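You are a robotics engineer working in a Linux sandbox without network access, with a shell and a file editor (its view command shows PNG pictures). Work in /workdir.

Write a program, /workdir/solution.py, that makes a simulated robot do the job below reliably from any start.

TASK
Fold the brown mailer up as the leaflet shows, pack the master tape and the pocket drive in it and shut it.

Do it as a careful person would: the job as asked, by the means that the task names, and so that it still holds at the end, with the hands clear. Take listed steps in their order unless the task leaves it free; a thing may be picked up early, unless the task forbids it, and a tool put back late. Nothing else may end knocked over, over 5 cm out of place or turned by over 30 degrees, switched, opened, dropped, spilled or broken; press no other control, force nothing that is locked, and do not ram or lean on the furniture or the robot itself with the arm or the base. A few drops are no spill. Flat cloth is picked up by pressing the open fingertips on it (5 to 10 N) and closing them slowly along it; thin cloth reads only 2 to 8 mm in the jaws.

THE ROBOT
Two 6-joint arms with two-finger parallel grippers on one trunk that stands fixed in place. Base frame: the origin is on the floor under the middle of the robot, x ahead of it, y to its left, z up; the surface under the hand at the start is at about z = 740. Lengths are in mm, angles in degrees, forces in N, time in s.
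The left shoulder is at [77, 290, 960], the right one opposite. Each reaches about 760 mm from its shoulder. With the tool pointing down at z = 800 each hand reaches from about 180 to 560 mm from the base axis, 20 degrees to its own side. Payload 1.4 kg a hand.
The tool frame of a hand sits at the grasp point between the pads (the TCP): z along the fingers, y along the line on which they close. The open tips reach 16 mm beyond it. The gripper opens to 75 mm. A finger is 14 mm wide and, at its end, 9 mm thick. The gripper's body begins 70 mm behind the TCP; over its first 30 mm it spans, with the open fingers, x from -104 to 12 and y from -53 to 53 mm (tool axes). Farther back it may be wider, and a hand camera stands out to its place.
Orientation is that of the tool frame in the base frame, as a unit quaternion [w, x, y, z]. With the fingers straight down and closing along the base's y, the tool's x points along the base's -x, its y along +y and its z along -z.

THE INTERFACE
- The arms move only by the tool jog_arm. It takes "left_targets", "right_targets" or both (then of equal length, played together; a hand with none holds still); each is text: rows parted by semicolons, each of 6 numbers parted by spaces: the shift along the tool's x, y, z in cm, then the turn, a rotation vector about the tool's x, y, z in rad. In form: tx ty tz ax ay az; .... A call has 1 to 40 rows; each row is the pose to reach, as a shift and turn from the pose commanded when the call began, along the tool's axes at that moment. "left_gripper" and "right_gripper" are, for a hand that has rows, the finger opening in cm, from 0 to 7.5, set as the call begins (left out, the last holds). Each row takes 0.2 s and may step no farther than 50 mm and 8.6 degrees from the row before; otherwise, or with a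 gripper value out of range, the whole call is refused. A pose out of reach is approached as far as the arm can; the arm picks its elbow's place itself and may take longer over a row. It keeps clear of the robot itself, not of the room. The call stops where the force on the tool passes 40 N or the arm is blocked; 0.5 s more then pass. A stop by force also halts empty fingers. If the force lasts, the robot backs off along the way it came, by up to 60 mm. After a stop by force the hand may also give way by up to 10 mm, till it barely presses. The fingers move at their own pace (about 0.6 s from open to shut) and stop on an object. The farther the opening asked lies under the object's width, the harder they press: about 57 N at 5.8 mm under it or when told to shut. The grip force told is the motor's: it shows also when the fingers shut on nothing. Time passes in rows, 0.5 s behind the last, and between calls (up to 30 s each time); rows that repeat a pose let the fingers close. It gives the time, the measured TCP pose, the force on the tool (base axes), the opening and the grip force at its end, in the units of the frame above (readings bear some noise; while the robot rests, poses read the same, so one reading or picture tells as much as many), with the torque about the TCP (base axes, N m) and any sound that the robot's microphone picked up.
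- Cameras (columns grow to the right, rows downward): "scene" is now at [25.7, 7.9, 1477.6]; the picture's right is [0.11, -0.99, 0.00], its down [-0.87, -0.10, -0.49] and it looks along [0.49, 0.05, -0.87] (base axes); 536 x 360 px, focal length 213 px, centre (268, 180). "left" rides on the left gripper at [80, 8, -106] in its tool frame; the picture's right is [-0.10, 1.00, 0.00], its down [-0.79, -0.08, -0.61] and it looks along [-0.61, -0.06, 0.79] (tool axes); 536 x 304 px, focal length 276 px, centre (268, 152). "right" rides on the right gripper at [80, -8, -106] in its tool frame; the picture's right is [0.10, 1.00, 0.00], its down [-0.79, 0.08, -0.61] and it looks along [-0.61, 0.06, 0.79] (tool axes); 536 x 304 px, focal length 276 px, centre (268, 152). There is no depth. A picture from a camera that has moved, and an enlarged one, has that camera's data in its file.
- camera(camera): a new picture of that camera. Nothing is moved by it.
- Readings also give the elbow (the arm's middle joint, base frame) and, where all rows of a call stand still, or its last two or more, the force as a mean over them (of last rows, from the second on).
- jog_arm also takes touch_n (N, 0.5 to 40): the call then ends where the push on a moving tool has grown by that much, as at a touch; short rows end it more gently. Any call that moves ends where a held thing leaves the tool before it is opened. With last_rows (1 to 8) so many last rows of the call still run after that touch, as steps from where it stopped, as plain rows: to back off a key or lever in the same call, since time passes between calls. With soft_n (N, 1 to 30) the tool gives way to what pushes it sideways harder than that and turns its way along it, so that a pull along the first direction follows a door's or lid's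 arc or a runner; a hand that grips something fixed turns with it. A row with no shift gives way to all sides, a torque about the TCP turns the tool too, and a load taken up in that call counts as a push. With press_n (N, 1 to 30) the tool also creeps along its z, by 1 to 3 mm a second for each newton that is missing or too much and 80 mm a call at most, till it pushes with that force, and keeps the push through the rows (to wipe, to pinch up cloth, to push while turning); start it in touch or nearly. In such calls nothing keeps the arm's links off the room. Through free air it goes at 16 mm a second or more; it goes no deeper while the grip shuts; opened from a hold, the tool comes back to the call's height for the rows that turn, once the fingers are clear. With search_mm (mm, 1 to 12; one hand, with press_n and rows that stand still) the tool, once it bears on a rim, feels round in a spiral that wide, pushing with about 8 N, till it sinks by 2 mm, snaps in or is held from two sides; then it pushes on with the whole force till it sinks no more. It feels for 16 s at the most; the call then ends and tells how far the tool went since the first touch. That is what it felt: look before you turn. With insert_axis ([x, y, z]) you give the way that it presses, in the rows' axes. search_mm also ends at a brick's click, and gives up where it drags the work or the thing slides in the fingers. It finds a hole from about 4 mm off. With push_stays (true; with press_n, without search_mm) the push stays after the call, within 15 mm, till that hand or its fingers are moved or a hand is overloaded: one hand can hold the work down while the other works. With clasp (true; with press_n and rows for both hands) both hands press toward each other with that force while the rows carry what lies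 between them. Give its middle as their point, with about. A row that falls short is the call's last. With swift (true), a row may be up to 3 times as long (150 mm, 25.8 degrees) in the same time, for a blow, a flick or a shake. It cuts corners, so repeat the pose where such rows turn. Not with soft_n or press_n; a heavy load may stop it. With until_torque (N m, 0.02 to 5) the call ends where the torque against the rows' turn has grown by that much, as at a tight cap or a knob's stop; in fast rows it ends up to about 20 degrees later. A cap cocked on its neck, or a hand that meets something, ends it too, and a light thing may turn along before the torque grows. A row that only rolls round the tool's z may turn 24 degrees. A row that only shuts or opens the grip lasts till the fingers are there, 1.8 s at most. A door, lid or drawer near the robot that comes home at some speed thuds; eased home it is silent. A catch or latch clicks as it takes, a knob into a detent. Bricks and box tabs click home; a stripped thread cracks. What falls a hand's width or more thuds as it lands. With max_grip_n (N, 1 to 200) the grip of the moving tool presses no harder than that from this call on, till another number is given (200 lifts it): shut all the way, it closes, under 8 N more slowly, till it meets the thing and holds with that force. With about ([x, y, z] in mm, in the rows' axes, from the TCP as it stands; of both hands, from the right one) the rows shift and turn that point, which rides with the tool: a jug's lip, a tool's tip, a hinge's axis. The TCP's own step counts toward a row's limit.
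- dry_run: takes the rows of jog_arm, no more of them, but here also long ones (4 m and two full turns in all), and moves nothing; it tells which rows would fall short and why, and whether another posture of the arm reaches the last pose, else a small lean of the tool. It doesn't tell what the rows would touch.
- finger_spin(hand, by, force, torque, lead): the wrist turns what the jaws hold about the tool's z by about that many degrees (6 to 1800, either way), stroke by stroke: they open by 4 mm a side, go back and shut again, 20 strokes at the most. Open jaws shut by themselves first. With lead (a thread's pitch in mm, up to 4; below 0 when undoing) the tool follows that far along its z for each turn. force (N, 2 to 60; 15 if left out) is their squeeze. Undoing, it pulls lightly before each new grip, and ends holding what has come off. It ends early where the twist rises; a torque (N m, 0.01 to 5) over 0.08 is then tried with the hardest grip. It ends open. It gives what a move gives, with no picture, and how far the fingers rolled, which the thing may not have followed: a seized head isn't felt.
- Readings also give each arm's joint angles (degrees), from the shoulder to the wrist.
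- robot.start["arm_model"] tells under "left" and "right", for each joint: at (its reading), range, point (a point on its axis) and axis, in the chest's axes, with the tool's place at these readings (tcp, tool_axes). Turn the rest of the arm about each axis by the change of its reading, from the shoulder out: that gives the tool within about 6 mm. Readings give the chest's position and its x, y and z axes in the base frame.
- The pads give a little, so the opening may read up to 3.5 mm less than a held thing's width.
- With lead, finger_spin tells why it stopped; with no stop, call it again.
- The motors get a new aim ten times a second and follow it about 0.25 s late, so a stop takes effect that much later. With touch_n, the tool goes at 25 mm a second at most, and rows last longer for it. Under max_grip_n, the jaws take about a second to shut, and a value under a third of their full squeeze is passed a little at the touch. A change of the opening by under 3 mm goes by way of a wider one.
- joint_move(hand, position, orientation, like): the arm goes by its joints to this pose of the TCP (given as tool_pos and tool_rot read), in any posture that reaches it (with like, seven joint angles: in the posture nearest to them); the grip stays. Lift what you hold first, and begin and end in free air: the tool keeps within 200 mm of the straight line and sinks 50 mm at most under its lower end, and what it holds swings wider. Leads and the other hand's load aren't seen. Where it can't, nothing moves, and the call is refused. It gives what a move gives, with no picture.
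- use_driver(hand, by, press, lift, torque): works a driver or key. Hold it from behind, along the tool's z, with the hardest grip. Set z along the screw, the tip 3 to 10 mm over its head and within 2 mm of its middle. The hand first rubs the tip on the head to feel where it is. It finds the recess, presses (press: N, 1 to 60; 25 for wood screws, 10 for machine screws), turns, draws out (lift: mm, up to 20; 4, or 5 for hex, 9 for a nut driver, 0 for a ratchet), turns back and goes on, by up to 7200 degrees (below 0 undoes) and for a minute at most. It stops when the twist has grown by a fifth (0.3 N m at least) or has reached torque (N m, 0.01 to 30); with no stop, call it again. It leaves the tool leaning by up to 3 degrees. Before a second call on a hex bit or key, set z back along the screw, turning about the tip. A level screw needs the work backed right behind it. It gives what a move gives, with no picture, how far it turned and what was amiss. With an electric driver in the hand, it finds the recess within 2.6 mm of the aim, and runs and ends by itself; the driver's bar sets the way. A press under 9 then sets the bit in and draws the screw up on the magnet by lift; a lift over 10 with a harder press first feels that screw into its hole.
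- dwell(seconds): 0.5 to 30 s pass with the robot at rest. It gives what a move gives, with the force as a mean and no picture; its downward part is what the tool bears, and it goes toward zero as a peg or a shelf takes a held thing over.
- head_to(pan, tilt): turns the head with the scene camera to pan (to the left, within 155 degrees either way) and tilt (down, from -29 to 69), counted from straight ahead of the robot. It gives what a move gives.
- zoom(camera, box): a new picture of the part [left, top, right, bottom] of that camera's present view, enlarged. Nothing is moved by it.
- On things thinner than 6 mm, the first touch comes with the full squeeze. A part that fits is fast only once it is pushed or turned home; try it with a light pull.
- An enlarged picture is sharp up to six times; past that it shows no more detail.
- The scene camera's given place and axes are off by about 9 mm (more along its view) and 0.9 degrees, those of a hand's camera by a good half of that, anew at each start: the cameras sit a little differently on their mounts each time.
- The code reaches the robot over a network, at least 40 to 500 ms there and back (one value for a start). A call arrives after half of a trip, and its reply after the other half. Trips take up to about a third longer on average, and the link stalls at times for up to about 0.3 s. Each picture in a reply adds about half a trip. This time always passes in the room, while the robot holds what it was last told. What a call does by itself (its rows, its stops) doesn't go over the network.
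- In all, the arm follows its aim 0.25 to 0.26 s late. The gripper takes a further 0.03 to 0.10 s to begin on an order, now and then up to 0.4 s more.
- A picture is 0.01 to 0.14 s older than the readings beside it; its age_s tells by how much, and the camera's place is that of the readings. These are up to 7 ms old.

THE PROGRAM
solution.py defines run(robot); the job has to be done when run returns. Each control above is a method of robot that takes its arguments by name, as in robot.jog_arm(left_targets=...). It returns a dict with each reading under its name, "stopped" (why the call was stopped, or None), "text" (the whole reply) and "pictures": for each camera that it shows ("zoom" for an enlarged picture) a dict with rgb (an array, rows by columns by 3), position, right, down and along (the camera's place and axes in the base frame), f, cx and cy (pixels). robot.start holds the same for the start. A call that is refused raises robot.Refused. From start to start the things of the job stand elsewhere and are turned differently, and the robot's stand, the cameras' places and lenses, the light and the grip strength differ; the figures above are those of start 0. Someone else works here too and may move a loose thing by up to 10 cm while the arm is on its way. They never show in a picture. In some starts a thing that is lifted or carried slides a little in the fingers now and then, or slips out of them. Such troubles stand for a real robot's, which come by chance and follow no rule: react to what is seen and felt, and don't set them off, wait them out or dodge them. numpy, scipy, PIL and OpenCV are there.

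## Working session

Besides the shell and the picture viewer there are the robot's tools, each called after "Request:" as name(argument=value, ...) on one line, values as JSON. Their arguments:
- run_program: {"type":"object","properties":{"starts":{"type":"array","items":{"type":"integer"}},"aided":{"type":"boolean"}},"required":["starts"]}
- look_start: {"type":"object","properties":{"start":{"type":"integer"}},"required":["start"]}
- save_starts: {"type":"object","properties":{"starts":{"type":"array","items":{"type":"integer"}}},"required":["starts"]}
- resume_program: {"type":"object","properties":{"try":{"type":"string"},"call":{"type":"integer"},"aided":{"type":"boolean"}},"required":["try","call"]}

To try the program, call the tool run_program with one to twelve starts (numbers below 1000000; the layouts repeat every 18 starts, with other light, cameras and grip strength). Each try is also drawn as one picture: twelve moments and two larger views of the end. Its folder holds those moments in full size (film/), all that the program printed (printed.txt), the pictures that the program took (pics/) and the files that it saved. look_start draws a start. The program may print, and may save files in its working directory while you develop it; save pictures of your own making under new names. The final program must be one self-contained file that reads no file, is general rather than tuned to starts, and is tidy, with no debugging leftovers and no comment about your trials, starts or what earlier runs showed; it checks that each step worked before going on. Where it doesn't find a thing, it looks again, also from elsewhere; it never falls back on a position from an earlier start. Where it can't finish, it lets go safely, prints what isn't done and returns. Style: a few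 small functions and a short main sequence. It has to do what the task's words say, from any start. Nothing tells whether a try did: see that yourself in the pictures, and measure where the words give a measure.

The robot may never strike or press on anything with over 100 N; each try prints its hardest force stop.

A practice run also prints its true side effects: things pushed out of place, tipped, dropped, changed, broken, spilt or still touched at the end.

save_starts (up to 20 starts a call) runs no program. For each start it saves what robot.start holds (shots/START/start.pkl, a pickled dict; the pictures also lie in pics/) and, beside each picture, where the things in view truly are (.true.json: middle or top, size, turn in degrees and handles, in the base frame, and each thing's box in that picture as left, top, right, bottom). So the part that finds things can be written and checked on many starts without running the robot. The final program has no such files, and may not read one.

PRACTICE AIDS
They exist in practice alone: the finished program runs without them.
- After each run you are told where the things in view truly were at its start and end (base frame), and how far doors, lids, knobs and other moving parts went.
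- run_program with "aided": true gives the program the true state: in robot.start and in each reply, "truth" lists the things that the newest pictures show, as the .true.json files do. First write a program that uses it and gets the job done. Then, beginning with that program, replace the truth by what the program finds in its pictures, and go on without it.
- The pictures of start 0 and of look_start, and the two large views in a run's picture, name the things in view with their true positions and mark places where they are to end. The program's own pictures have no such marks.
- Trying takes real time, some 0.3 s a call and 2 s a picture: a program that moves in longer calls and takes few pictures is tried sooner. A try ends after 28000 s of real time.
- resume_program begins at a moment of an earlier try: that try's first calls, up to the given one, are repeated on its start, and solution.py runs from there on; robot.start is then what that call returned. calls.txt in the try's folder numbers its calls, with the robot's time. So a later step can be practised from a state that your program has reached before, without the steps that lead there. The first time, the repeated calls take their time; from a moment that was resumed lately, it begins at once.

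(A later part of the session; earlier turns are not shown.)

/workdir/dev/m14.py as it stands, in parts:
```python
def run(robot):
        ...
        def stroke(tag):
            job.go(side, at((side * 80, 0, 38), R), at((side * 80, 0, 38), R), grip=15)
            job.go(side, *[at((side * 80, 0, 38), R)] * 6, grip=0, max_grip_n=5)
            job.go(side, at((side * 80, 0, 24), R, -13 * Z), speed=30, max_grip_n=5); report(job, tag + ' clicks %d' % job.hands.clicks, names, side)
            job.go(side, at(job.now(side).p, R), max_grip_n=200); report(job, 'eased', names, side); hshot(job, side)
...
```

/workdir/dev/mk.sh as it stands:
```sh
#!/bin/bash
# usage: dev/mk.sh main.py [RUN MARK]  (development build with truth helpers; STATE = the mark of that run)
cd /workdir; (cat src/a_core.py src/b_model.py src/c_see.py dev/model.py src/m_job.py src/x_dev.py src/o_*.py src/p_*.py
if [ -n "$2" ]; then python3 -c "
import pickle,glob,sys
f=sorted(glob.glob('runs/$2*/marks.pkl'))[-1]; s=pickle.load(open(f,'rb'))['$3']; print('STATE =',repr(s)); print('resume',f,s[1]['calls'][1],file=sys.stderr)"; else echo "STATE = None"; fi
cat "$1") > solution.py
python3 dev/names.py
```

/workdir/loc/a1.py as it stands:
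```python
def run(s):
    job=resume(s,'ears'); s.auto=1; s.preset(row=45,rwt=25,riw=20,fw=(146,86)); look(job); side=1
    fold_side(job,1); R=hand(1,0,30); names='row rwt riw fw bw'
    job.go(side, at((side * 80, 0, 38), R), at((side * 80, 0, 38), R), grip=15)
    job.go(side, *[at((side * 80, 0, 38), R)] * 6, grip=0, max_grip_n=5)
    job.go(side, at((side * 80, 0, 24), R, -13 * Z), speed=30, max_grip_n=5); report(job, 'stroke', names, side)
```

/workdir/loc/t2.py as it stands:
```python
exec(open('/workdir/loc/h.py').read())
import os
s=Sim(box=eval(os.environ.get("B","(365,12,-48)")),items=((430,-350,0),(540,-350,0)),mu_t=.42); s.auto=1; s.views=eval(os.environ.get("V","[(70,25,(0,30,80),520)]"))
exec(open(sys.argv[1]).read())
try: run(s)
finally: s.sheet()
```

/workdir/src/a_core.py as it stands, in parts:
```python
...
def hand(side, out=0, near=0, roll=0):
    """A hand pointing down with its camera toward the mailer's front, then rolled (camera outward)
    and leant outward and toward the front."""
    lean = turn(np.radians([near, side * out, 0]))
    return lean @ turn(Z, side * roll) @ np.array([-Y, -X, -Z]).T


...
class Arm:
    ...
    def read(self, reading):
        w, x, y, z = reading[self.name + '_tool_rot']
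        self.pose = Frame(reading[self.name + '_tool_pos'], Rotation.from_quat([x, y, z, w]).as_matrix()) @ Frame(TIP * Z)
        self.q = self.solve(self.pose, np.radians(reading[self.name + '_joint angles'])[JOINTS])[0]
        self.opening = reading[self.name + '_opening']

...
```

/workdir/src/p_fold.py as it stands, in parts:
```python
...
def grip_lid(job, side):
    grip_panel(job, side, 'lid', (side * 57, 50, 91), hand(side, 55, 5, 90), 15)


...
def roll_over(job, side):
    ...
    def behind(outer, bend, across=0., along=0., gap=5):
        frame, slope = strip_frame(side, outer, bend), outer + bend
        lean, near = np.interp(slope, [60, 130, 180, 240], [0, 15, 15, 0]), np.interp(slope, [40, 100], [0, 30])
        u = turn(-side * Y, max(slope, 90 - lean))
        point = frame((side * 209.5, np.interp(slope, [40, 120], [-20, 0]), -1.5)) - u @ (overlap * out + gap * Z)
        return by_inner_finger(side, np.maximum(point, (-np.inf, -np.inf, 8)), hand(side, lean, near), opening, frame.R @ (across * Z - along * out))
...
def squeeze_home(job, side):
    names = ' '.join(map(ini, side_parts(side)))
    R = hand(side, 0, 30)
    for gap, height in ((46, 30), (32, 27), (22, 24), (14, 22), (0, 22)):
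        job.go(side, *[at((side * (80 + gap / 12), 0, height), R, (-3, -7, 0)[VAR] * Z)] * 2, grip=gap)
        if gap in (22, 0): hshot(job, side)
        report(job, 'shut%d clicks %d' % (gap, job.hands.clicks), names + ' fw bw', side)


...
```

```bash
cd /workdir; cat loc/h.py; sed -n 1,200p loc/sim.py | cut -c1-220; V="[(25,25,(0,20,80),560)]" python3 loc/t2.py loc/a1.py
```

```text
import sys,time,glob,pickle; sys.path.insert(0,'/workdir/loc')
import sim as SM
from sim import Sim
def _rd(s,stopped=None,_o=Sim.read):
    r=_o(s,stopped); r['chest position']=[0,0,960]; r['chest axes']=[[1,0,0],[0,1,0],[0,0,1]]; return r
Sim.read=_rd
MODEL=SM.MODEL; STATE=None
for f in ['a_core','b_model','c_see','m_job','x_dev']+[p[13:-3] for p in sorted(glob.glob('/workdir/src/[op]_*.py'))]: exec(compile(open(f'/workdir/src/{f}.py').read(),f,'exec'))
FLEX=0.
def look(job,unsure=None,reach=24):
    job.hands.note(job.robot.dwell(.3)); m=TRUTH['brown mailer']; job.box=Frame([*m['centre'][:2],740],turn(Z,m['yaw'])); job.angle={n:TRUTH[n]['now'] for n in job.angle}; job.fit=1; looked(job)
Job.hand_picture=lambda job,side: None
def resume(s,name):
    st,A=pickle.load(open(f'/workdir/loc/{name}.pkl','rb')); s.restore(st); return resumed(s,A)
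def fresh(s):
    job=Job(s); look(job); return job
"""My own rough MuJoCo stand-in for the robot and the mailer (design aid only)."""
import numpy as np, mujoco, cv2, os, sys
from scipy.spatial import ConvexHull
_d=os.path.dirname(os.path.abspath(__file__))
exec(open(_d+'/../dev/kin.py').read()); exec(open(_d+'/../dev/model.py').read())
def S(v,k=1e-3): return ' '.join('%.6g'%(x*k) for x in np.ravel(v))
def mir(P,sx=1,sy=1): return [(x*sx,y*sy) for x,y in P]
def rect(x0,x1,y0,y1): return [(x0,y0),(x1,y0),(x1,y1),(x0,y1)]
EAR=[(80,55),(123,55),(127,59),(127,94),(102,109),(80,110.4)]
WING=[(72,115),(79,116),(90,120.5),(99,126.5),(107,134),(116,145),(124,157),(124,187.5),(72,205.5)]
TUCK=[(67.5,212.3),(67.5,251),(65.5,259),(60,265),(52,267)]
PAN={'floor':(None,(0,0),None,0,[rect(-74,74,-51.5,51.5)]+[mir(r,s) for s in(1,-1) for r in(rect(74,83.3,11,51.5),rect(74,83.3,-51.5,-11),rect(78.8,83.3,-11,11))]),
 'front wall':('floor',(0,-51.5),(-1,0,0),160,[rect(-80,80,-102,-51.5),[(-80,-102),(-6,-102),(-11,-112.3),(-80,-112.3)],[(80,-102),(6,-102),(11,-112.3),(80,-112.3)]]),
 'back wall':('floor',(0,51.5),(1,0,0),160,[rect(-80,80,51.5,112.3)]),
 'lid':('back wall',(0,112.3),(1,0,0),144,[rect(-72,72,112.3,212.3)]),
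 'tuck flap':('lid',(0,212.3),(1,0,0),135,[TUCK+mir(TUCK,-1)])}
for n,s in(('right',1),('left',-1)):
    ax=(0,-s,0)
    PAN[n+' front ear']=('front wall',(80*s,0),ax,55,[mir(EAR,s,-1)])
    PAN[n+' back ear']=('back wall',(80*s,0),ax,55,[mir(EAR,s)])
    PAN[n+' lid wing']=('lid',(72*s,0),ax,90,[mir(WING,s)])
    PAN[n+' outer wall']=('floor',(83.3*s,0),ax,103,[mir([(83.3,-51.5),(89,-53),(144.3,-53),(144.3,53),(89,53),(83.3,51.5)],s)])
    PAN[n+' wall top']=(n+' outer wall',(144.3*s,0),ax,98,[mir(rect(144.3,151.1,-49,49),s)])
    PAN[n+' inner wall']=(n+' wall top',(151.1*s,0),ax,98,[mir([(151.1,-49),(209.5,-45.5),(209.5,45.5),(151.1,49)],s)])
def boxv(x0,x1,y0,y1,z0,z1): return np.array([(x,y,z) for x in(x0,x1) for y in(y0,y1) for z in(z0,z1)],float)
def cylv(a,b,r,n=10):
    a=np.array(a,float);b=np.array(b,float);d=(b-a)/np.linalg.norm(b-a);u=np.cross(d,[.3,.5,.8]);u/=np.linalg.norm(u);v=np.cross(d,u)
    return np.array([e+r*(np.cos(t)*u+np.sin(t)*v) for e in(a,b) for t in np.arange(n)*2*np.pi/n])
def finger(s,tt=8.):
    lay=lambda z,x0,x1,t,y0=0,c=0:[(x0,s*y0,z),(x1,s*y0,z),(x0+c,s*t,z),(x1-c*.3,s*t,z)]
    return [np.array(lay(16,-7,7,tt)+lay(-4,-24,7,9.5,0,4)),np.array(lay(-4,-24,6.5,9.5,.3,4)+lay(-42,-66,8,18,2,6)+lay(-62,-70,9,22,3,6)),np.array(lay(-42,-66,-40,18,2)+lay(-54,-100,-40,18,3)+lay(-70,-100,9,22,3))]
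def handv(side):
    return [np.r_[boxv(-104,12,-22,22,-100,-70),boxv(-80,-8,-53,53,-100,-74)],cylv((-44,0,-100),(-44,0,-195),30),boxv(70,100,8*side-13,8*side+13,-130,-102),boxv(0,75,8*side-5,8*side+5,-125,-115)]
from guard import gdist,DIRS
class Refused(Exception): pass
class Sim:
    Refused=Refused
    def __init__(s,box=(340,0,-90),seed=0,err=0.,mu_t=.5,mu_c=.4,mu_f=1.,items=((330,-300,0),(440,-300,0)),tt=8.,tab=1.5,kscale=1.):
        s.rng=rng=np.random.default_rng(seed); s.kin={h:Kin(MODEL[h]) for h in('left','right')}; s.meshes={}; s.tabF=tab
        def G(name,V,cls,rgb,extra=''):
            s.meshes[name]=np.array(V,float); return f'<geom name="{name}" type="mesh" mesh="{name}" class="{cls}" rgba="{S(rgb,1)} 1" {extra}/>'
        def panel(n):
            par,piv,ax,L,polys=PAN[n]
            g=''.join(G(f'{n}#{i}',[(x,y,z) for x,y in P for z in(-1.5,1.5)],'card',(.85,.65,.4)) for i,P in enumerate(polys))
            j='<freejoint name="floor"/>' if par is None else f'<joint name="{n}" pos="{S([*piv,0])}" axis="{S(ax,1)}" range="-3.0 3.05" armature="2e-5" damping="{.006*L/160}" frictionloss="{.028*L/160}" solimpfriction="
            pos=f'pos="{S([box[0],box[1],741.55])}" euler="0 0 {np.radians(box[2])}"' if par is None else ''
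            return f'<body name="{n}" {pos}>{j}{g}'+''.join(panel(c) for c in PAN if PAN[c][0]==n)+'</body>'
        arms='';act='';eq=''
        for h,k in s.kin.items():
            side=1 if h=='left' else -1; T=lambda V:np.array(V)@k.R0.T+k.tcp; x=''
            for i,(m,c) in enumerate(zip((.3,1.4,1.,.47,.4,.5),(k.pt[1],(k.pt[1]+k.pt[2])/2,(k.pt[2]+k.pt[3])/2,k.pt[3],k.pt[5],T([-44,0,-90])))):
                x+=f'<body name="{h}{i}" gravcomp="1"><inertial pos="{S(c)}" mass="{m}" diaginertia="{S([m*.002]*3,1)}"/><joint name="{h}{i}" pos="{S(k.pt[i])}" axis="{S(k.ax[i],1)}" ref="{k.at[i]}" range="{S(k.rng[i]+[-
                act+=f'<position name="{h}{i}" joint="{h}{i}" kp="{KP[i]}"/>'
                if i==2: x+=G(f'{h} forearm',cylv(k.pt[2],k.pt[3],32),h,(.9,.9,.9))
                if i==3: x+=G(f'{h} j4',cylv(k.pt[3]-k.ax[3]*55,k.pt[3]+k.ax[3]*55,28),h,(.3,.3,.3))+G(f'{h} j5',cylv(k.pt[4],k.pt[4]-k.ax[4]*55*np.sign(k.ax[4]@(k.pt[5]-k.pt[4])),30),h,(.3,.3,.3))
            x+=''.join(G(f'{h} '+nm,T(V),h,(.35,.35,.4)) for nm,V in zip(('body','motor','camera','stalk'),handv(side)))
            for f in(1,-1):
                x+=f'<body name="{h} f{f}" gravcomp="1"><inertial pos="{S(k.tcp)}" mass=".05" diaginertia="1e-4 1e-4 1e-4"/><joint name="{h} f{f}" type="slide" axis="{S(k.R0[:,1]*f,1)}" range="0 .0375" armature="1" dampi
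            act+=f'<position name="{h} g" joint="{h} f1" kp="40000" forcerange="-114 114"/>'; eq+=f'<joint joint1="{h} f1" joint2="{h} f-1" solref=".004 1" solimp=".99 .999 .001"/>'
            arms+=x+'</body>'*6
        its=''.join(f'<body name="{n}" pos="{S([p[0],p[1],740.1+d[2]/2])}" euler="0 0 {np.radians(p[2])}"><freejoint name="{n}"/>'+G(n,boxv(*np.ravel([(-a/2,a/2) for a in d])),'item',c,f'mass="{m}"')+'</body>' for (n,d,c
        card=panel('floor')
        xml=f'''<mujoco><compiler angle="radian"/><option timestep=".002" integrator="implicitfast" cone="elliptic" impratio="10" noslip_iterations="0"><flag multiccd="enable"/></option>
<default><geom solref=".004 1" solimp=".99 .999 .0005"/><default class="card"><geom density="170" friction="{mu_c}" contype="1" conaffinity="15"/></default><default class="item"><geom friction=".4" contype="1" conaffinit
<default class="left"><geom contype="2" conaffinity="13" friction=".6"/></default><default class="right"><geom contype="4" conaffinity="11" friction=".6"/></default></default>
<asset>{"".join(f'<mesh name="{n}" vertex="{S(V)}"/>' for n,V in s.meshes.items())}</asset>
<worldbody><geom name="table" type="plane" size="2 2 .1" pos="0 0 .74" friction="{mu_t}" contype="8" conaffinity="7"/>{card}{its}{arms}</worldbody><equality>{eq}</equality><actuator>{act}</actuator></mujoco>'''
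        s.m=m=mujoco.MjModel.from_xml_string(xml); s.d=d=mujoco.MjData(m)
        s.H=[n for n in PAN if n!='floor']; s.hj=np.array([m.joint(n).id for n in s.H]); s.hq=m.jnt_qposadr[s.hj]; s.hv=m.jnt_dofadr[s.hj]
        s.L=np.array([PAN[n][3] for n in s.H])/160.*kscale; s.mx=np.zeros(len(s.H)); s.rest=np.zeros(len(s.H)); s.latched={'left':False,'right':False}
        s.aq={h:np.array([m.joint(f'{h}{i}').qposadr[0] for i in range(6)]) for h in s.kin}; s.ac={h:np.array([m.actuator(f'{h}{i}').id for i in range(6)]) for h in s.kin}
        s.off={h:np.radians(rng.normal(size=6)*[.3,.3,.3,1.5,1.5,1.5])*err for h in s.kin}
        s.aim={};s.cmd={};s.grip={h:75. for h in s.kin};s.g=dict(s.grip);s.gmax={h:57. for h in s.kin}
        for h,k in s.kin.items():
            s.cmd[h]=(np.array([300,200 if h=='left' else -200,960.]),np.diag([-1,1,-1.])); q,_=k.ik(*s.cmd[h],np.radians([30,10,90,75,90,30])); s.aim[h]=q
            d.qpos[s.aq[h]]=q+s.off[h]; d.ctrl[s.ac[h]]=q+s.off[h]
            for f in(1,-1): d.joint(f'{h} f{f}').qpos=.0375
        s.faces={}; s.film=[]; s.filmdt=None; s.nextfilm=0; s.sound=[]; s.hits={}; s.views=None; s.maxF=0
        s.wait(.1); s.start=s.read(); s.start['arm_model']=MODEL
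    def creases(s):
        a=s.d.qpos[s.hq]; s.mx=np.maximum(s.mx,np.abs(a))
        s.cr=getattr(s,'cr',0*a); s.cr+=(.05*s.mx-s.cr)*.002*(np.abs(a)>s.mx-.14)*(s.mx>.5)
        w=np.radians(np.minimum(np.maximum(np.degrees(s.mx),16),16.8+.32*np.degrees(s.mx)))-s.cr
        Mp=np.interp(np.degrees(s.mx),[0,30,90,140],[.25,.25,.21,.235])-.056; k=np.minimum(1.5,Mp/np.maximum(np.minimum(s.mx,w),1e-3)); w=w+.028/k
        s.rest=np.clip(s.rest,a-w,a+w)
        s.m.jnt_stiffness[s.hj]=k*s.L; s.m.qpos_spring[s.hq]=s.rest
    def tabs(s):
        d=s.d; fl=d.body('floor'); R=fl.xmat.reshape(3,3); d.qfrc_applied[:]=0
        for n,sg in(('left',-1),('right',1)):
            b=d.body(n+' inner wall'); P=b.xpos+b.xmat.reshape(3,3)@[.2115*sg,0,0]; p=R.T@(P-fl.xpos)*1000; x=p[0]*sg; F=0
            if p[2]<3 and 60<x<85:
                if x>75.5 and not s.latched[n]: s.latched[n]=True; s.sound.append('click')
                if s.latched[n]: F=np.clip((76.4-x)*3,-15,15)
                elif x>66: F=-s.tabF
            else: s.latched[n]=False
            if F:
                for bb,sn in((b,1),(fl,-1)): mujoco.mj_applyFT(s.m,d,R[:,0]*sg*F*sn,np.zeros(3),P,bb.id,d.qfrc_applied)
    def wait(s,t):
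        m,d=s.m,s.d
        for _ in range(int(round(t/.008))):
            for h in s.kin:
                d.ctrl[s.ac[h]]+=(s.aim[h]+s.off[h]-d.ctrl[s.ac[h]])*.008/.13
                s.g[h]+=np.clip(s.grip[h]-s.g[h],-1,1); a=m.actuator(h+' g'); d.ctrl[a.id]=(s.g[h] if s.g[h]>.1 else -6)/2000; a.forcerange=[-2*s.gmax[h],2*s.gmax[h]]
            s.creases(); s.tabs(); mujoco.mj_step(m,d,4)
            if s.filmdt and d.time>=s.nextfilm: s.nextfilm=d.time+s.filmdt; s.snap()
        s.note_hits()
    def contacts(s,minF=.15,skip=True):
        out={}; f=np.zeros(6)
        for i in range(s.d.ncon):
            c=s.d.contact[i]; a,b=sorted(s.m.geom(g).name for g in c.geom); mujoco.mj_contactForce(s.m,s.d,i,f)
            if skip and 'table' in(a,b) and not any(w in a+b for w in('finger','camera','body')): continue
            sh=lambda n:n if 'finger' in n else n.split('#')[0]
            out[sh(a),sh(b)]=out.get((sh(a),sh(b)),0)+f[0]
        return {k:round(v,1) for k,v in out.items() if v>minF}
    def note_hits(s):
        for (a,b),v in s.contacts(.3).items():
            if any(w in a+'|'+b for w in('camera','stalk','body','motor',' j4',' j5','forearm')) or ('finger' in a and 'finger' in b): s.hits[a,b]=max(s.hits.get((a,b),0),v)
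    def watch(s):
        W={}
        for name,V in s.meshes.items():
            b=s.d.body(int(s.m.geom(name).bodyid[0])); k=name.split('#')[0]
            k=''.join(w[0] for w in k.split()) if k in PAN and k!='floor' else name.replace('left ','L.').replace('right ','R.') if name[:5] in('left ','right') and k not in PAN else k
            W.setdefault(k,[]).append(V@b.xmat.reshape(3,3).T+b.xpos*1000)
        W['plate']=[boxv(22,178,-400,400,847,853)]
        for h,side in(('left','L'),('right','R')): W[side+'.j4']=[np.concatenate(W[side+'.j4']).mean(0)+(np.concatenate(W[side+'.j4'])-np.concatenate(W[side+'.j4']).mean(0))*1.15]
        P={k:np.float32(np.concatenate(v))@DIRS.T for k,v in W.items()}; hs=[k for k in P if k[1:2]=='.']; cs=[k for k in P if k not in hs]
        D=(np.array([P[k].min(0) for k in hs])[:,None]-np.array([P[k].max(0) for k in cs])[None]).max(2); near=s.__dict__.setdefault('near',{})
        for i,h in enumerate(hs):
            fin='finger' in h; key=h[:2]+('f' if fin else h[2:])
            for j,c in enumerate(cs):
                if D[i,j]<(25 if c=='plate' else 3 if fin else 14) and not(fin and c=='floor'): near[key,c]=min(near.get((key,c),99),D[i,j])
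            z=np.concatenate(W[h])[:,2].min()-740
            if not fin and z<14: near[key,'table']=min(near.get((key,'table'),99),z)
    def opening(s,h): return float(s.d.joint(h+' f1').qpos[0]+s.d.joint(h+' f-1').qpos[0])*1000
    def true_tool(s,h): return s.kin[h].fk(s.d.qpos[s.aq[h]])
    def box(s): b=s.d.body('floor'); return b.xpos*1000,b.xmat.reshape(3,3).copy()
    def angles(s): return dict(zip(s.H,np.degrees(s.d.qpos[s.hq])))
    def truth(s):
        T=[]
        for n,b in(('brown mailer','floor'),('master tape',)*2,('pocket drive',)*2):
            b=s.d.body(b);R=b.xmat.reshape(3,3); T.append(dict(name=n,centre=(b.xpos*1000).round(1).tolist(),yaw=round(float(np.degrees(np.arctan2(R[1,0],R[0,0]))),1),tilt=round(float(np.degrees(np.arccos(min(1,R[2,2])))
        return T+[dict(name='brown mailer '+n,now=round(float(a),1)) for n,a in s.angles().items()]
    def F(s,h):
        k=s.kin[h]; q=s.d.qpos[s.aq[h]]; w=np.array([1,1,1,6,6,6.])
        return -np.linalg.lstsq(jac(k,q,np.zeros(3)).T*w[:,None],KP*(s.d.ctrl[s.ac[h]]-q)*w,rcond=None)[0]
    def read(s,stopped=None):
        r=dict(time_s=s.d.time,stopped=stopped,text='sound: '+' '.join(s.sound) if s.sound else '',truth=s.truth(),pictures={}); s.sound=[]
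        for h,k in s.kin.items():
            q=s.d.qpos[s.aq[h]]-s.off[h]; p,R=k.fk(q)
            r.update({h+'_tool_pos':p.tolist(),h+'_tool_rot':R2q(R),h+'_contact_force':s.F(h).round(1).tolist(),h+'_opening':round(s.opening(h),1),h+'_grasp_force':abs(float(s.d.actuator(h+' g').force[0]))/2,h+'_joint an
        return r
    def jog_arm(s,**a):
        s.wait(.12); rows={}
        for h in s.kin:
            if h+'_targets' in a:
                v=np.array([[float(x) for x in r.split()] for r in a[h+'_targets'].split(';')]); p0,R0=s.cmd[h]
                rows[h]=[(p0+R0@r[:3]*10,R0@rv(r[3:])) for r in v]; assert len(v)<=40
                for (p,R),(p2,R2) in zip([s.cmd[h]]+rows[h],rows[h]):
                    if np.linalg.norm(p2-p)>50.01 or np.linalg.norm(log(R.T@R2))>.1502: raise Refused('step')
                if h+'_gripper' in a: s.grip[h]=a[h+'_gripper']*10
                if 'max_grip_n' in a: s.gmax[h]=min(57,a['max_grip_n'])
        for i in range(max(map(len,rows.values()))):
            p0=dict(s.cmd)
            for t in(.5,1):
                for h,v in rows.items():
                    (pa,Ra),(pb,Rb)=p0[h],v[i]; s.cmd[h]=(pa+(pb-pa)*t,Ra@rv(log(Ra.T@Rb)*t)); s.aim[h],_=s.kin[h].ik(*s.cmd[h],s.aim[h])
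                s.wait(.1)
                if t==1:
                    s.watch()
                    g=gdist(s.kin,s.aim['left'],s.aim['right']); s.guard=min(getattr(s,'guard',(99,'')),g)
                for h in rows:
                    f=np.linalg.norm(s.F(h)); s.maxF=max(s.maxF,f)
                    if f>45:
                        for g in rows: s.aim[g]=s.d.qpos[s.aq[g]]-s.off[g]; s.cmd[g]=s.kin[g].fk(s.aim[g])
                        s.wait(.5); return s.read('force')
        s.wait(.5); return s.read()
    def dwell(s,seconds):
        s.wait(min(seconds,1))
        for _ in range(int(max(0,seconds-1)/.008)): s.creases()
        return s.read()
    def joint_move(s,hand,position,orientation,like=None):
        from scipy.spatial.transform import Rotation
        h=hand; w,x,y,z=orientation; s.cmd[h]=(np.array(position,float),Rotation.from_quat([x,y,z,w]).as_matrix()); q0=s.aim[h]; q,_=s.kin[h].ik(*s.cmd[h],q0)
        for t in np.linspace(0,1,10): s.aim[h]=q0+(q-q0)*t; s.wait(.1)
        s.wait(.4); return s.read()
    def camera(s,camera): r=s.read(); r['pictures'][camera]=None; return r
    def zoom(s,camera,box): r=s.read(); r['pictures']['zoom']=None; return r
    def save(s):
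        import copy
        return copy.deepcopy((s.d.qpos,s.d.qvel,s.d.ctrl,s.d.time,s.mx,s.rest,s.aim,s.cmd,s.grip,s.g,s.gmax,s.latched,s.cr))
    def restore(s,st):
        import copy
        qp,qv,ct,s.d.time,s.mx,s.rest,s.aim,s.cmd,s.grip,s.g,s.gmax,s.latched,*cr=copy.deepcopy(st); s.cr=cr[0] if cr else 0*s.mx; s.d.qpos[:]=qp;s.d.qvel[:]=qv;s.d.ctrl[:]=ct; s.wait(.02); s.start=s.read(); s.start['arm
    def preset(s,**mx):
        """name=(max angle reached[, present angle]); names by initials"""
        for i,n in enumerate(s.H):
            v=mx.get(''.join(w[0] for w in n.split()))
            if v is None: continue
            v=np.ravel(v); s.mx[i]=np.radians(v[0]); s.cr[i]=.05*s.mx[i]; u=max(0,.73*v[0]-16.8); s.rest[i]=np.radians(max(0,u-.16*(v[0]-u))); s.d.qpos[s.hq[i]]=np.radians(v[1] if len(v)>1 else u)
        s.wait(.2); s.start=s.read(); s.start['arm_model']=MODEL
look      #6 fit 1.00 box [380.  22. 740.] -90.0 err [0. 0.] 0.0 tilt 0 fw=86(86) bw=69(69) rfe=100(100) rbe=78(78) row=15(15) lfe=100(100) lbe=78(78) llw=23(23)
held      #11 t=16 box [379  16 744] -88/2 fw=83 bw=89 l=4 L [-61.7  47.6  89.1] F [  0.9   0.5 -15.3] op 2.9 NEAR L.body|llw:6 L.body|tf:10 L.f|l L.f|llw L.f|tf
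look      #12 fit 1.00 box [378.9  16.4 740. ] -87.5 err [0. 0.] 0.0 tilt 2 fw=83(83) bw=89(89) l=4(4) rfe=99(99) rbe=77(77) row=11(11) lfe=99(99) lbe=77(77)
roll 37 23 #14 t=20 box [375  18 744] -88/1 row=32 rwt=17 riw=12 fw=83 bw=87 R [206.8 -16.9  69.7] F [-1.9  0.8 -1.3] op 61.9 NEAR L.body|llw:5 L.body|tf:8 L.f|l L.f|llw L.f|tf R.f|riw
roll 76 23 #15 t=22 box [376  18 742] -87/0 row=77 rwt=13 riw=9 fw=83 bw=88 R [129.3  -2.5  98.9] F [-1.3  1.1 -1.2] op 61.9 NEAR L.body|llw:5 L.body|tf:9 L.f|l L.f|llw L.f|tf R.f|riw
roll 90 55 #16 t=24 box [375  19 742] -88/0 row=90 rwt=32 riw=18 fw=83 bw=89 R [90.   0.  84.3] F [-3.2  2.2 -6.2] op 61.9 NEAR L.body|llw:5 L.body|tf:11 L.f|l L.f|llw L.f|tf R.f|riw R.f|tf
roll 90 103 #17 t=25 box [382  21 744] -84/3 row=87 rwt=56 riw=18 fw=83 bw=84 R [81.3 26.1 76.5] F [ -3.7   3.  -13.4] op 61.7 NEAR L.body|llw:5 L.body|tf:11 L.f|l L.f|llw L.f|tf R.f|riw R.f|tf
roll 90 152 #18 t=26 box [386  25 752] -82/12 row=78 rwt=79 riw=27 fw=83 bw=80 R [83.3 39.  70.3] F [  0.3   3.8 -16.5] op 61.7 NEAR L.body|llw:5 L.body|tf:8 L.f|l L.f|llw L.f|tf R.f|riw R.f|tf
shut46 clicks 0 #19 t=27 box [386  25 751] -82/11 row=78 rwt=79 riw=27 fw=83 bw=80 R [75.7 40.3 70.8] F [ -1.3   2.4 -14.5] op 45.7 NEAR L.body|llw:5 L.body|tf:8 L.f|l L.f|llw L.f|tf R.body|tf:11 R.f|riw R.f|tf
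shut32 clicks 0 #20 t=28 box [386  26 751] -82/10 row=79 rwt=75 riw=33 fw=83 bw=80 R [70.9 40.6 70.9] F [ -1.8   3.3 -16. ] op 32.3 NEAR L.body|llw:5 L.body|tf:8 L.f|l L.f|llw L.f|tf R.body|tf:8 R.f|riw R.f|row R.f|rwt R.f|tf
shut22 clicks 0 #21 t=29 box [385  26 748] -82/7 row=85 rwt=64 riw=50 fw=84 bw=77 R [68.1 36.7 69. ] F [ -2.2   5.2 -18.3] op 23.1 NEAR L.body|llw:5 L.body|tf:7 L.f|l L.f|llw L.f|tf R.body|tf:6 R.f|riw R.f|row R.f|rwt R.f|tf
shut14 clicks 0 #22 t=30 box [385  27 742] -83/0 row=90 rwt=65 riw=77 fw=85 bw=74 R [66.2 27.9 61.7] F [ -2.2   5.8 -18.7] op 15.2 NEAR L.body|llw:5 L.body|tf:7 L.f|l L.f|llw L.f|tf R.body|tf:6 R.f|riw R.f|row R.f|rwt R.f|tf
shut0 clicks 0 #23 t=31 box [385  27 742] -83/0 row=90 rwt=51 riw=116 fw=85 bw=75 R [68.3 28.  61.1] F [ -2.5   5.7 -18.7] op 10.0 NEAR L.body|llw:5 L.body|tf:7 L.f|l L.f|llw L.f|tf R.body|tf:6 R.f|riw R.f|row R.f|rwt R.f|tf
stroke    #26 t=35 box [383  28 742] -84/0 row=89 rwt=57 riw=106 fw=85 bw=74 R [65.5 23.  42. ] F [  0.   -0.4 -15.7] op 17.3 NEAR L.body|llw:5 L.body|tf:7 L.f|l L.f|llw L.f|tf R.body|tf:5 R.f|riw R.f|row R.f|rwt R.f|tf
```

View /workdir/pics/s.png

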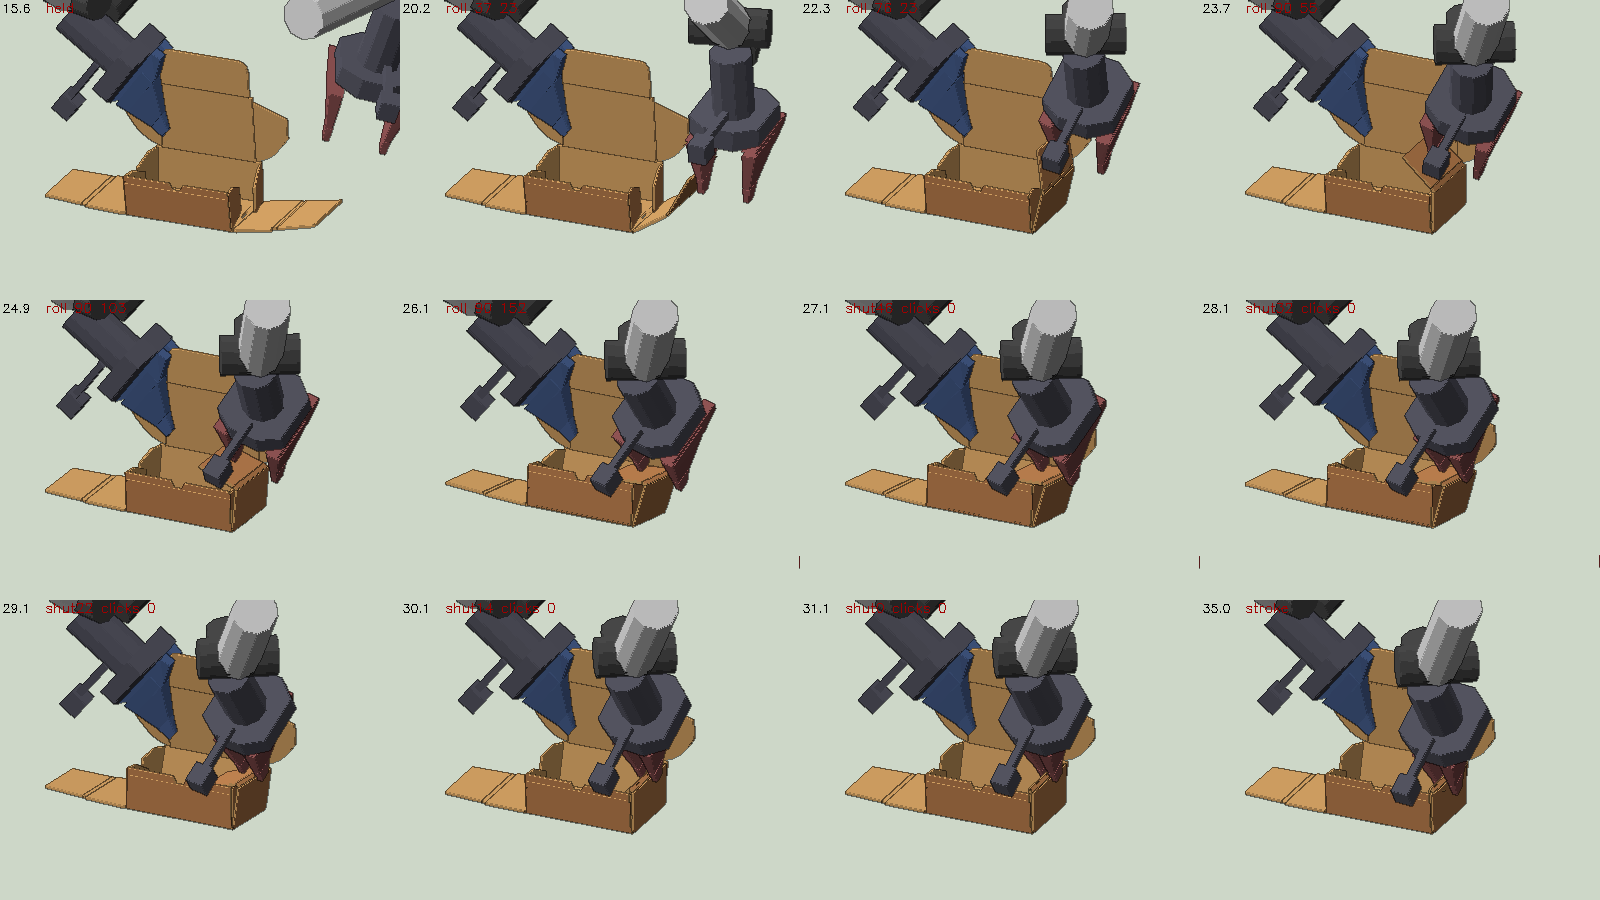

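```bash
cd /workdir; python3 - <<'E'
import re
p='src/p_fold.py'; s=open(p).read()
s=s.replace("hand(side, 55, 5, 90), 15)","hand(side, 55, 1, 90), 15)")
s=s.replace("np.interp(slope, [40, 100], [0, 30])","np.interp(slope, [40, 100], [0, 32])")
s=s.replace("np.interp(slope, [40, 120], [-20, 0])","np.interp(slope, [40, 120], [-20, -13])")
s=s.replace("""    R = hand(side, 0, 30)
    for gap""","""    R = hand(side, 0, 32)
    for gap""").replace("(side * (80 + gap / 12), 0, height)","(side * (80 + gap / 12), -10, height)")
open(p,'w').write(s)
E
sed -i 's/hand(1,0,30)/hand(1,0,32)/; s/side \* 80, 0,/side * 80, -10,/g' loc/a1.py; V="[(25,25,(0,20,80),560)]" python3 loc/t2.py loc/a1.py | cut -c1-260
```

```text
look      #6 fit 1.00 box [380.  22. 740.] -90.0 err [0. 0.] 0.0 tilt 0 fw=86(86) bw=69(69) rfe=100(100) rbe=78(78) row=15(15) lfe=100(100) lbe=78(78) llw=23(23)
held      #11 t=16 box [377  20 742] -89/0 fw=83 bw=87 l=4 L [-61.3  50.6  89.1] F [  0.1   0.1 -14.9] op 2.9 LIMIT {'left': (35, [2.0, 58.0, 45.0, 88.0, 34.0, -85.0])} NEAR L.body|llw:6 L.body|tf:13 L.f|l L.f|llw L.f|tf
look      #12 fit 1.00 box [376.7  20.  740. ] -89.3 err [0. 0.] 0.0 tilt 0 fw=83(83) bw=87(87) rfe=99(99) rbe=78(78) row=12(12) lfe=99(99) lbe=78(78)
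roll 37 23 #14 t=21 box [376  21 742] -90/0 row=33 rwt=17 riw=12 fw=83 bw=87 R [206.1 -17.8  70.9] F [-2.   0.6 -1.4] op 61.9 NEAR L.body|llw:7 L.body|tf:13 L.f|l L.f|llw L.f|tf R.f|riw
roll 76 23 #15 t=23 box [376  21 742] -90/0 row=73 rwt=21 riw=15 fw=83 bw=87 R [127.  -11.9  99.9] F [-1.1  1.4 -1.5] op 61.9 NEAR L.body|llw:7 L.body|tf:13 L.f|l L.f|llw L.f|tf R.f|riw
roll 90 55 #16 t=24 box [375  22 742] -90/0 row=90 rwt=35 riw=18 fw=83 bw=87 R [ 85.5 -10.6  85. ] F [-2.3  1.6 -4.9] op 61.9 NEAR L.body|llw:7 L.body|tf:12 L.f|l L.f|llw L.f|tf R.f|riw
roll 90 103 #17 t=25 box [375  22 742] -90/0 row=90 rwt=86 riw=19 fw=83 bw=88 R [ 75.5 -11.   54.3] F [-0.2  1.2 -5.2] op 62.0 NEAR L.body|llw:6 L.body|tf:12 L.f|l L.f|llw L.f|tf R.f|riw
roll 90 152 #18 t=26 box [376  22 742] -89/0 row=89 rwt=92 riw=60 fw=84 bw=88 R [ 87.1 -10.7  32.7] F [ 2.4  1.  -5. ] op 62.1 NEAR L.body|llw:6 L.body|tf:12 L.f|l L.f|llw L.f|tf R.f|riw
shut46 clicks 0 #19 t=27 box [376  22 742] -89/0 row=89 rwt=91 riw=60 fw=84 bw=88 R [ 78.4 -10.2  31.9] F [ 1.1  0.6 -3.5] op 46.1 NEAR L.body|llw:6 L.body|tf:12 L.f|l L.f|llw L.f|tf R.f|riw
shut32 clicks 0 #20 t=28 box [376  22 742] -89/0 row=89 rwt=91 riw=60 fw=84 bw=88 R [ 71.2 -10.   31.3] F [ 1.7  1.3 -4.4] op 32.1 NEAR L.body|llw:6 L.body|tf:12 L.f|l L.f|llw L.f|tf R.f|riw R.f|row
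shut22 clicks 0 #21 t=29 box [376  22 742] -89/0 row=89 rwt=92 riw=70 fw=84 bw=87 R [72.7 -9.8 28.4] F [ 1.2  1.3 -4.9] op 22.2 NEAR L.body|llw:6 L.body|tf:12 L.f|l L.f|llw L.f|tf R.f|rfe R.f|riw R.f|row R.f|rwt
shut14 clicks 0 #22 t=30 box [376  22 742] -89/0 row=89 rwt=91 riw=82 fw=84 bw=87 R [76.4 -9.8 26.9] F [ 0.4  1.7 -6. ] op 14.5 NEAR L.body|llw:6 L.body|tf:11 L.f|l L.f|llw L.f|tf R.f|rfe R.f|riw R.f|row R.f|rwt
  TEXT#23 sound: click
shut0 clicks 1 #23 t=31 box [376  22 742] -89/0 row=89 rwt=92 riw=89 fw=84 bw=87 R [78.8 -9.6 26.3] F [-0.1  1.4 -6. ] op 9.2 NEAR L.body|llw:5 L.body|tf:11 L.f|l L.f|llw L.f|tf R.f|rfe R.f|riw R.f|row R.f|rwt
  TEXT#26 sound: click click
stroke    #26 t=35 box [369  19 742] -90/0 row=89 rwt=90 riw=90 fw=85 bw=84 R [ 81.  -20.5   9.9] F [ 1.8 -2.  -5. ] op 9.4 GUARD 17 Rcam/body NEAR L.body|llw:4 L.body|tf:10 L.f|l L.f|llw L.f|tf R.f|rfe R.f|riw R.f|row R.f|rwt
```

```bash
cd /workdir; sed -i 's/hand(side, 0, 30)/hand(side, 0, 32)/; s/side \* 80, 0,/side * 80, -10,/g' dev/m14.py; sed -i 's/(-3, -7, 0)\[VAR\]/(-3, -6, 0, -3)[VAR]/' src/p_fold.py; dev/mk.sh dev/m14.py
```

```text
undefined: none
```

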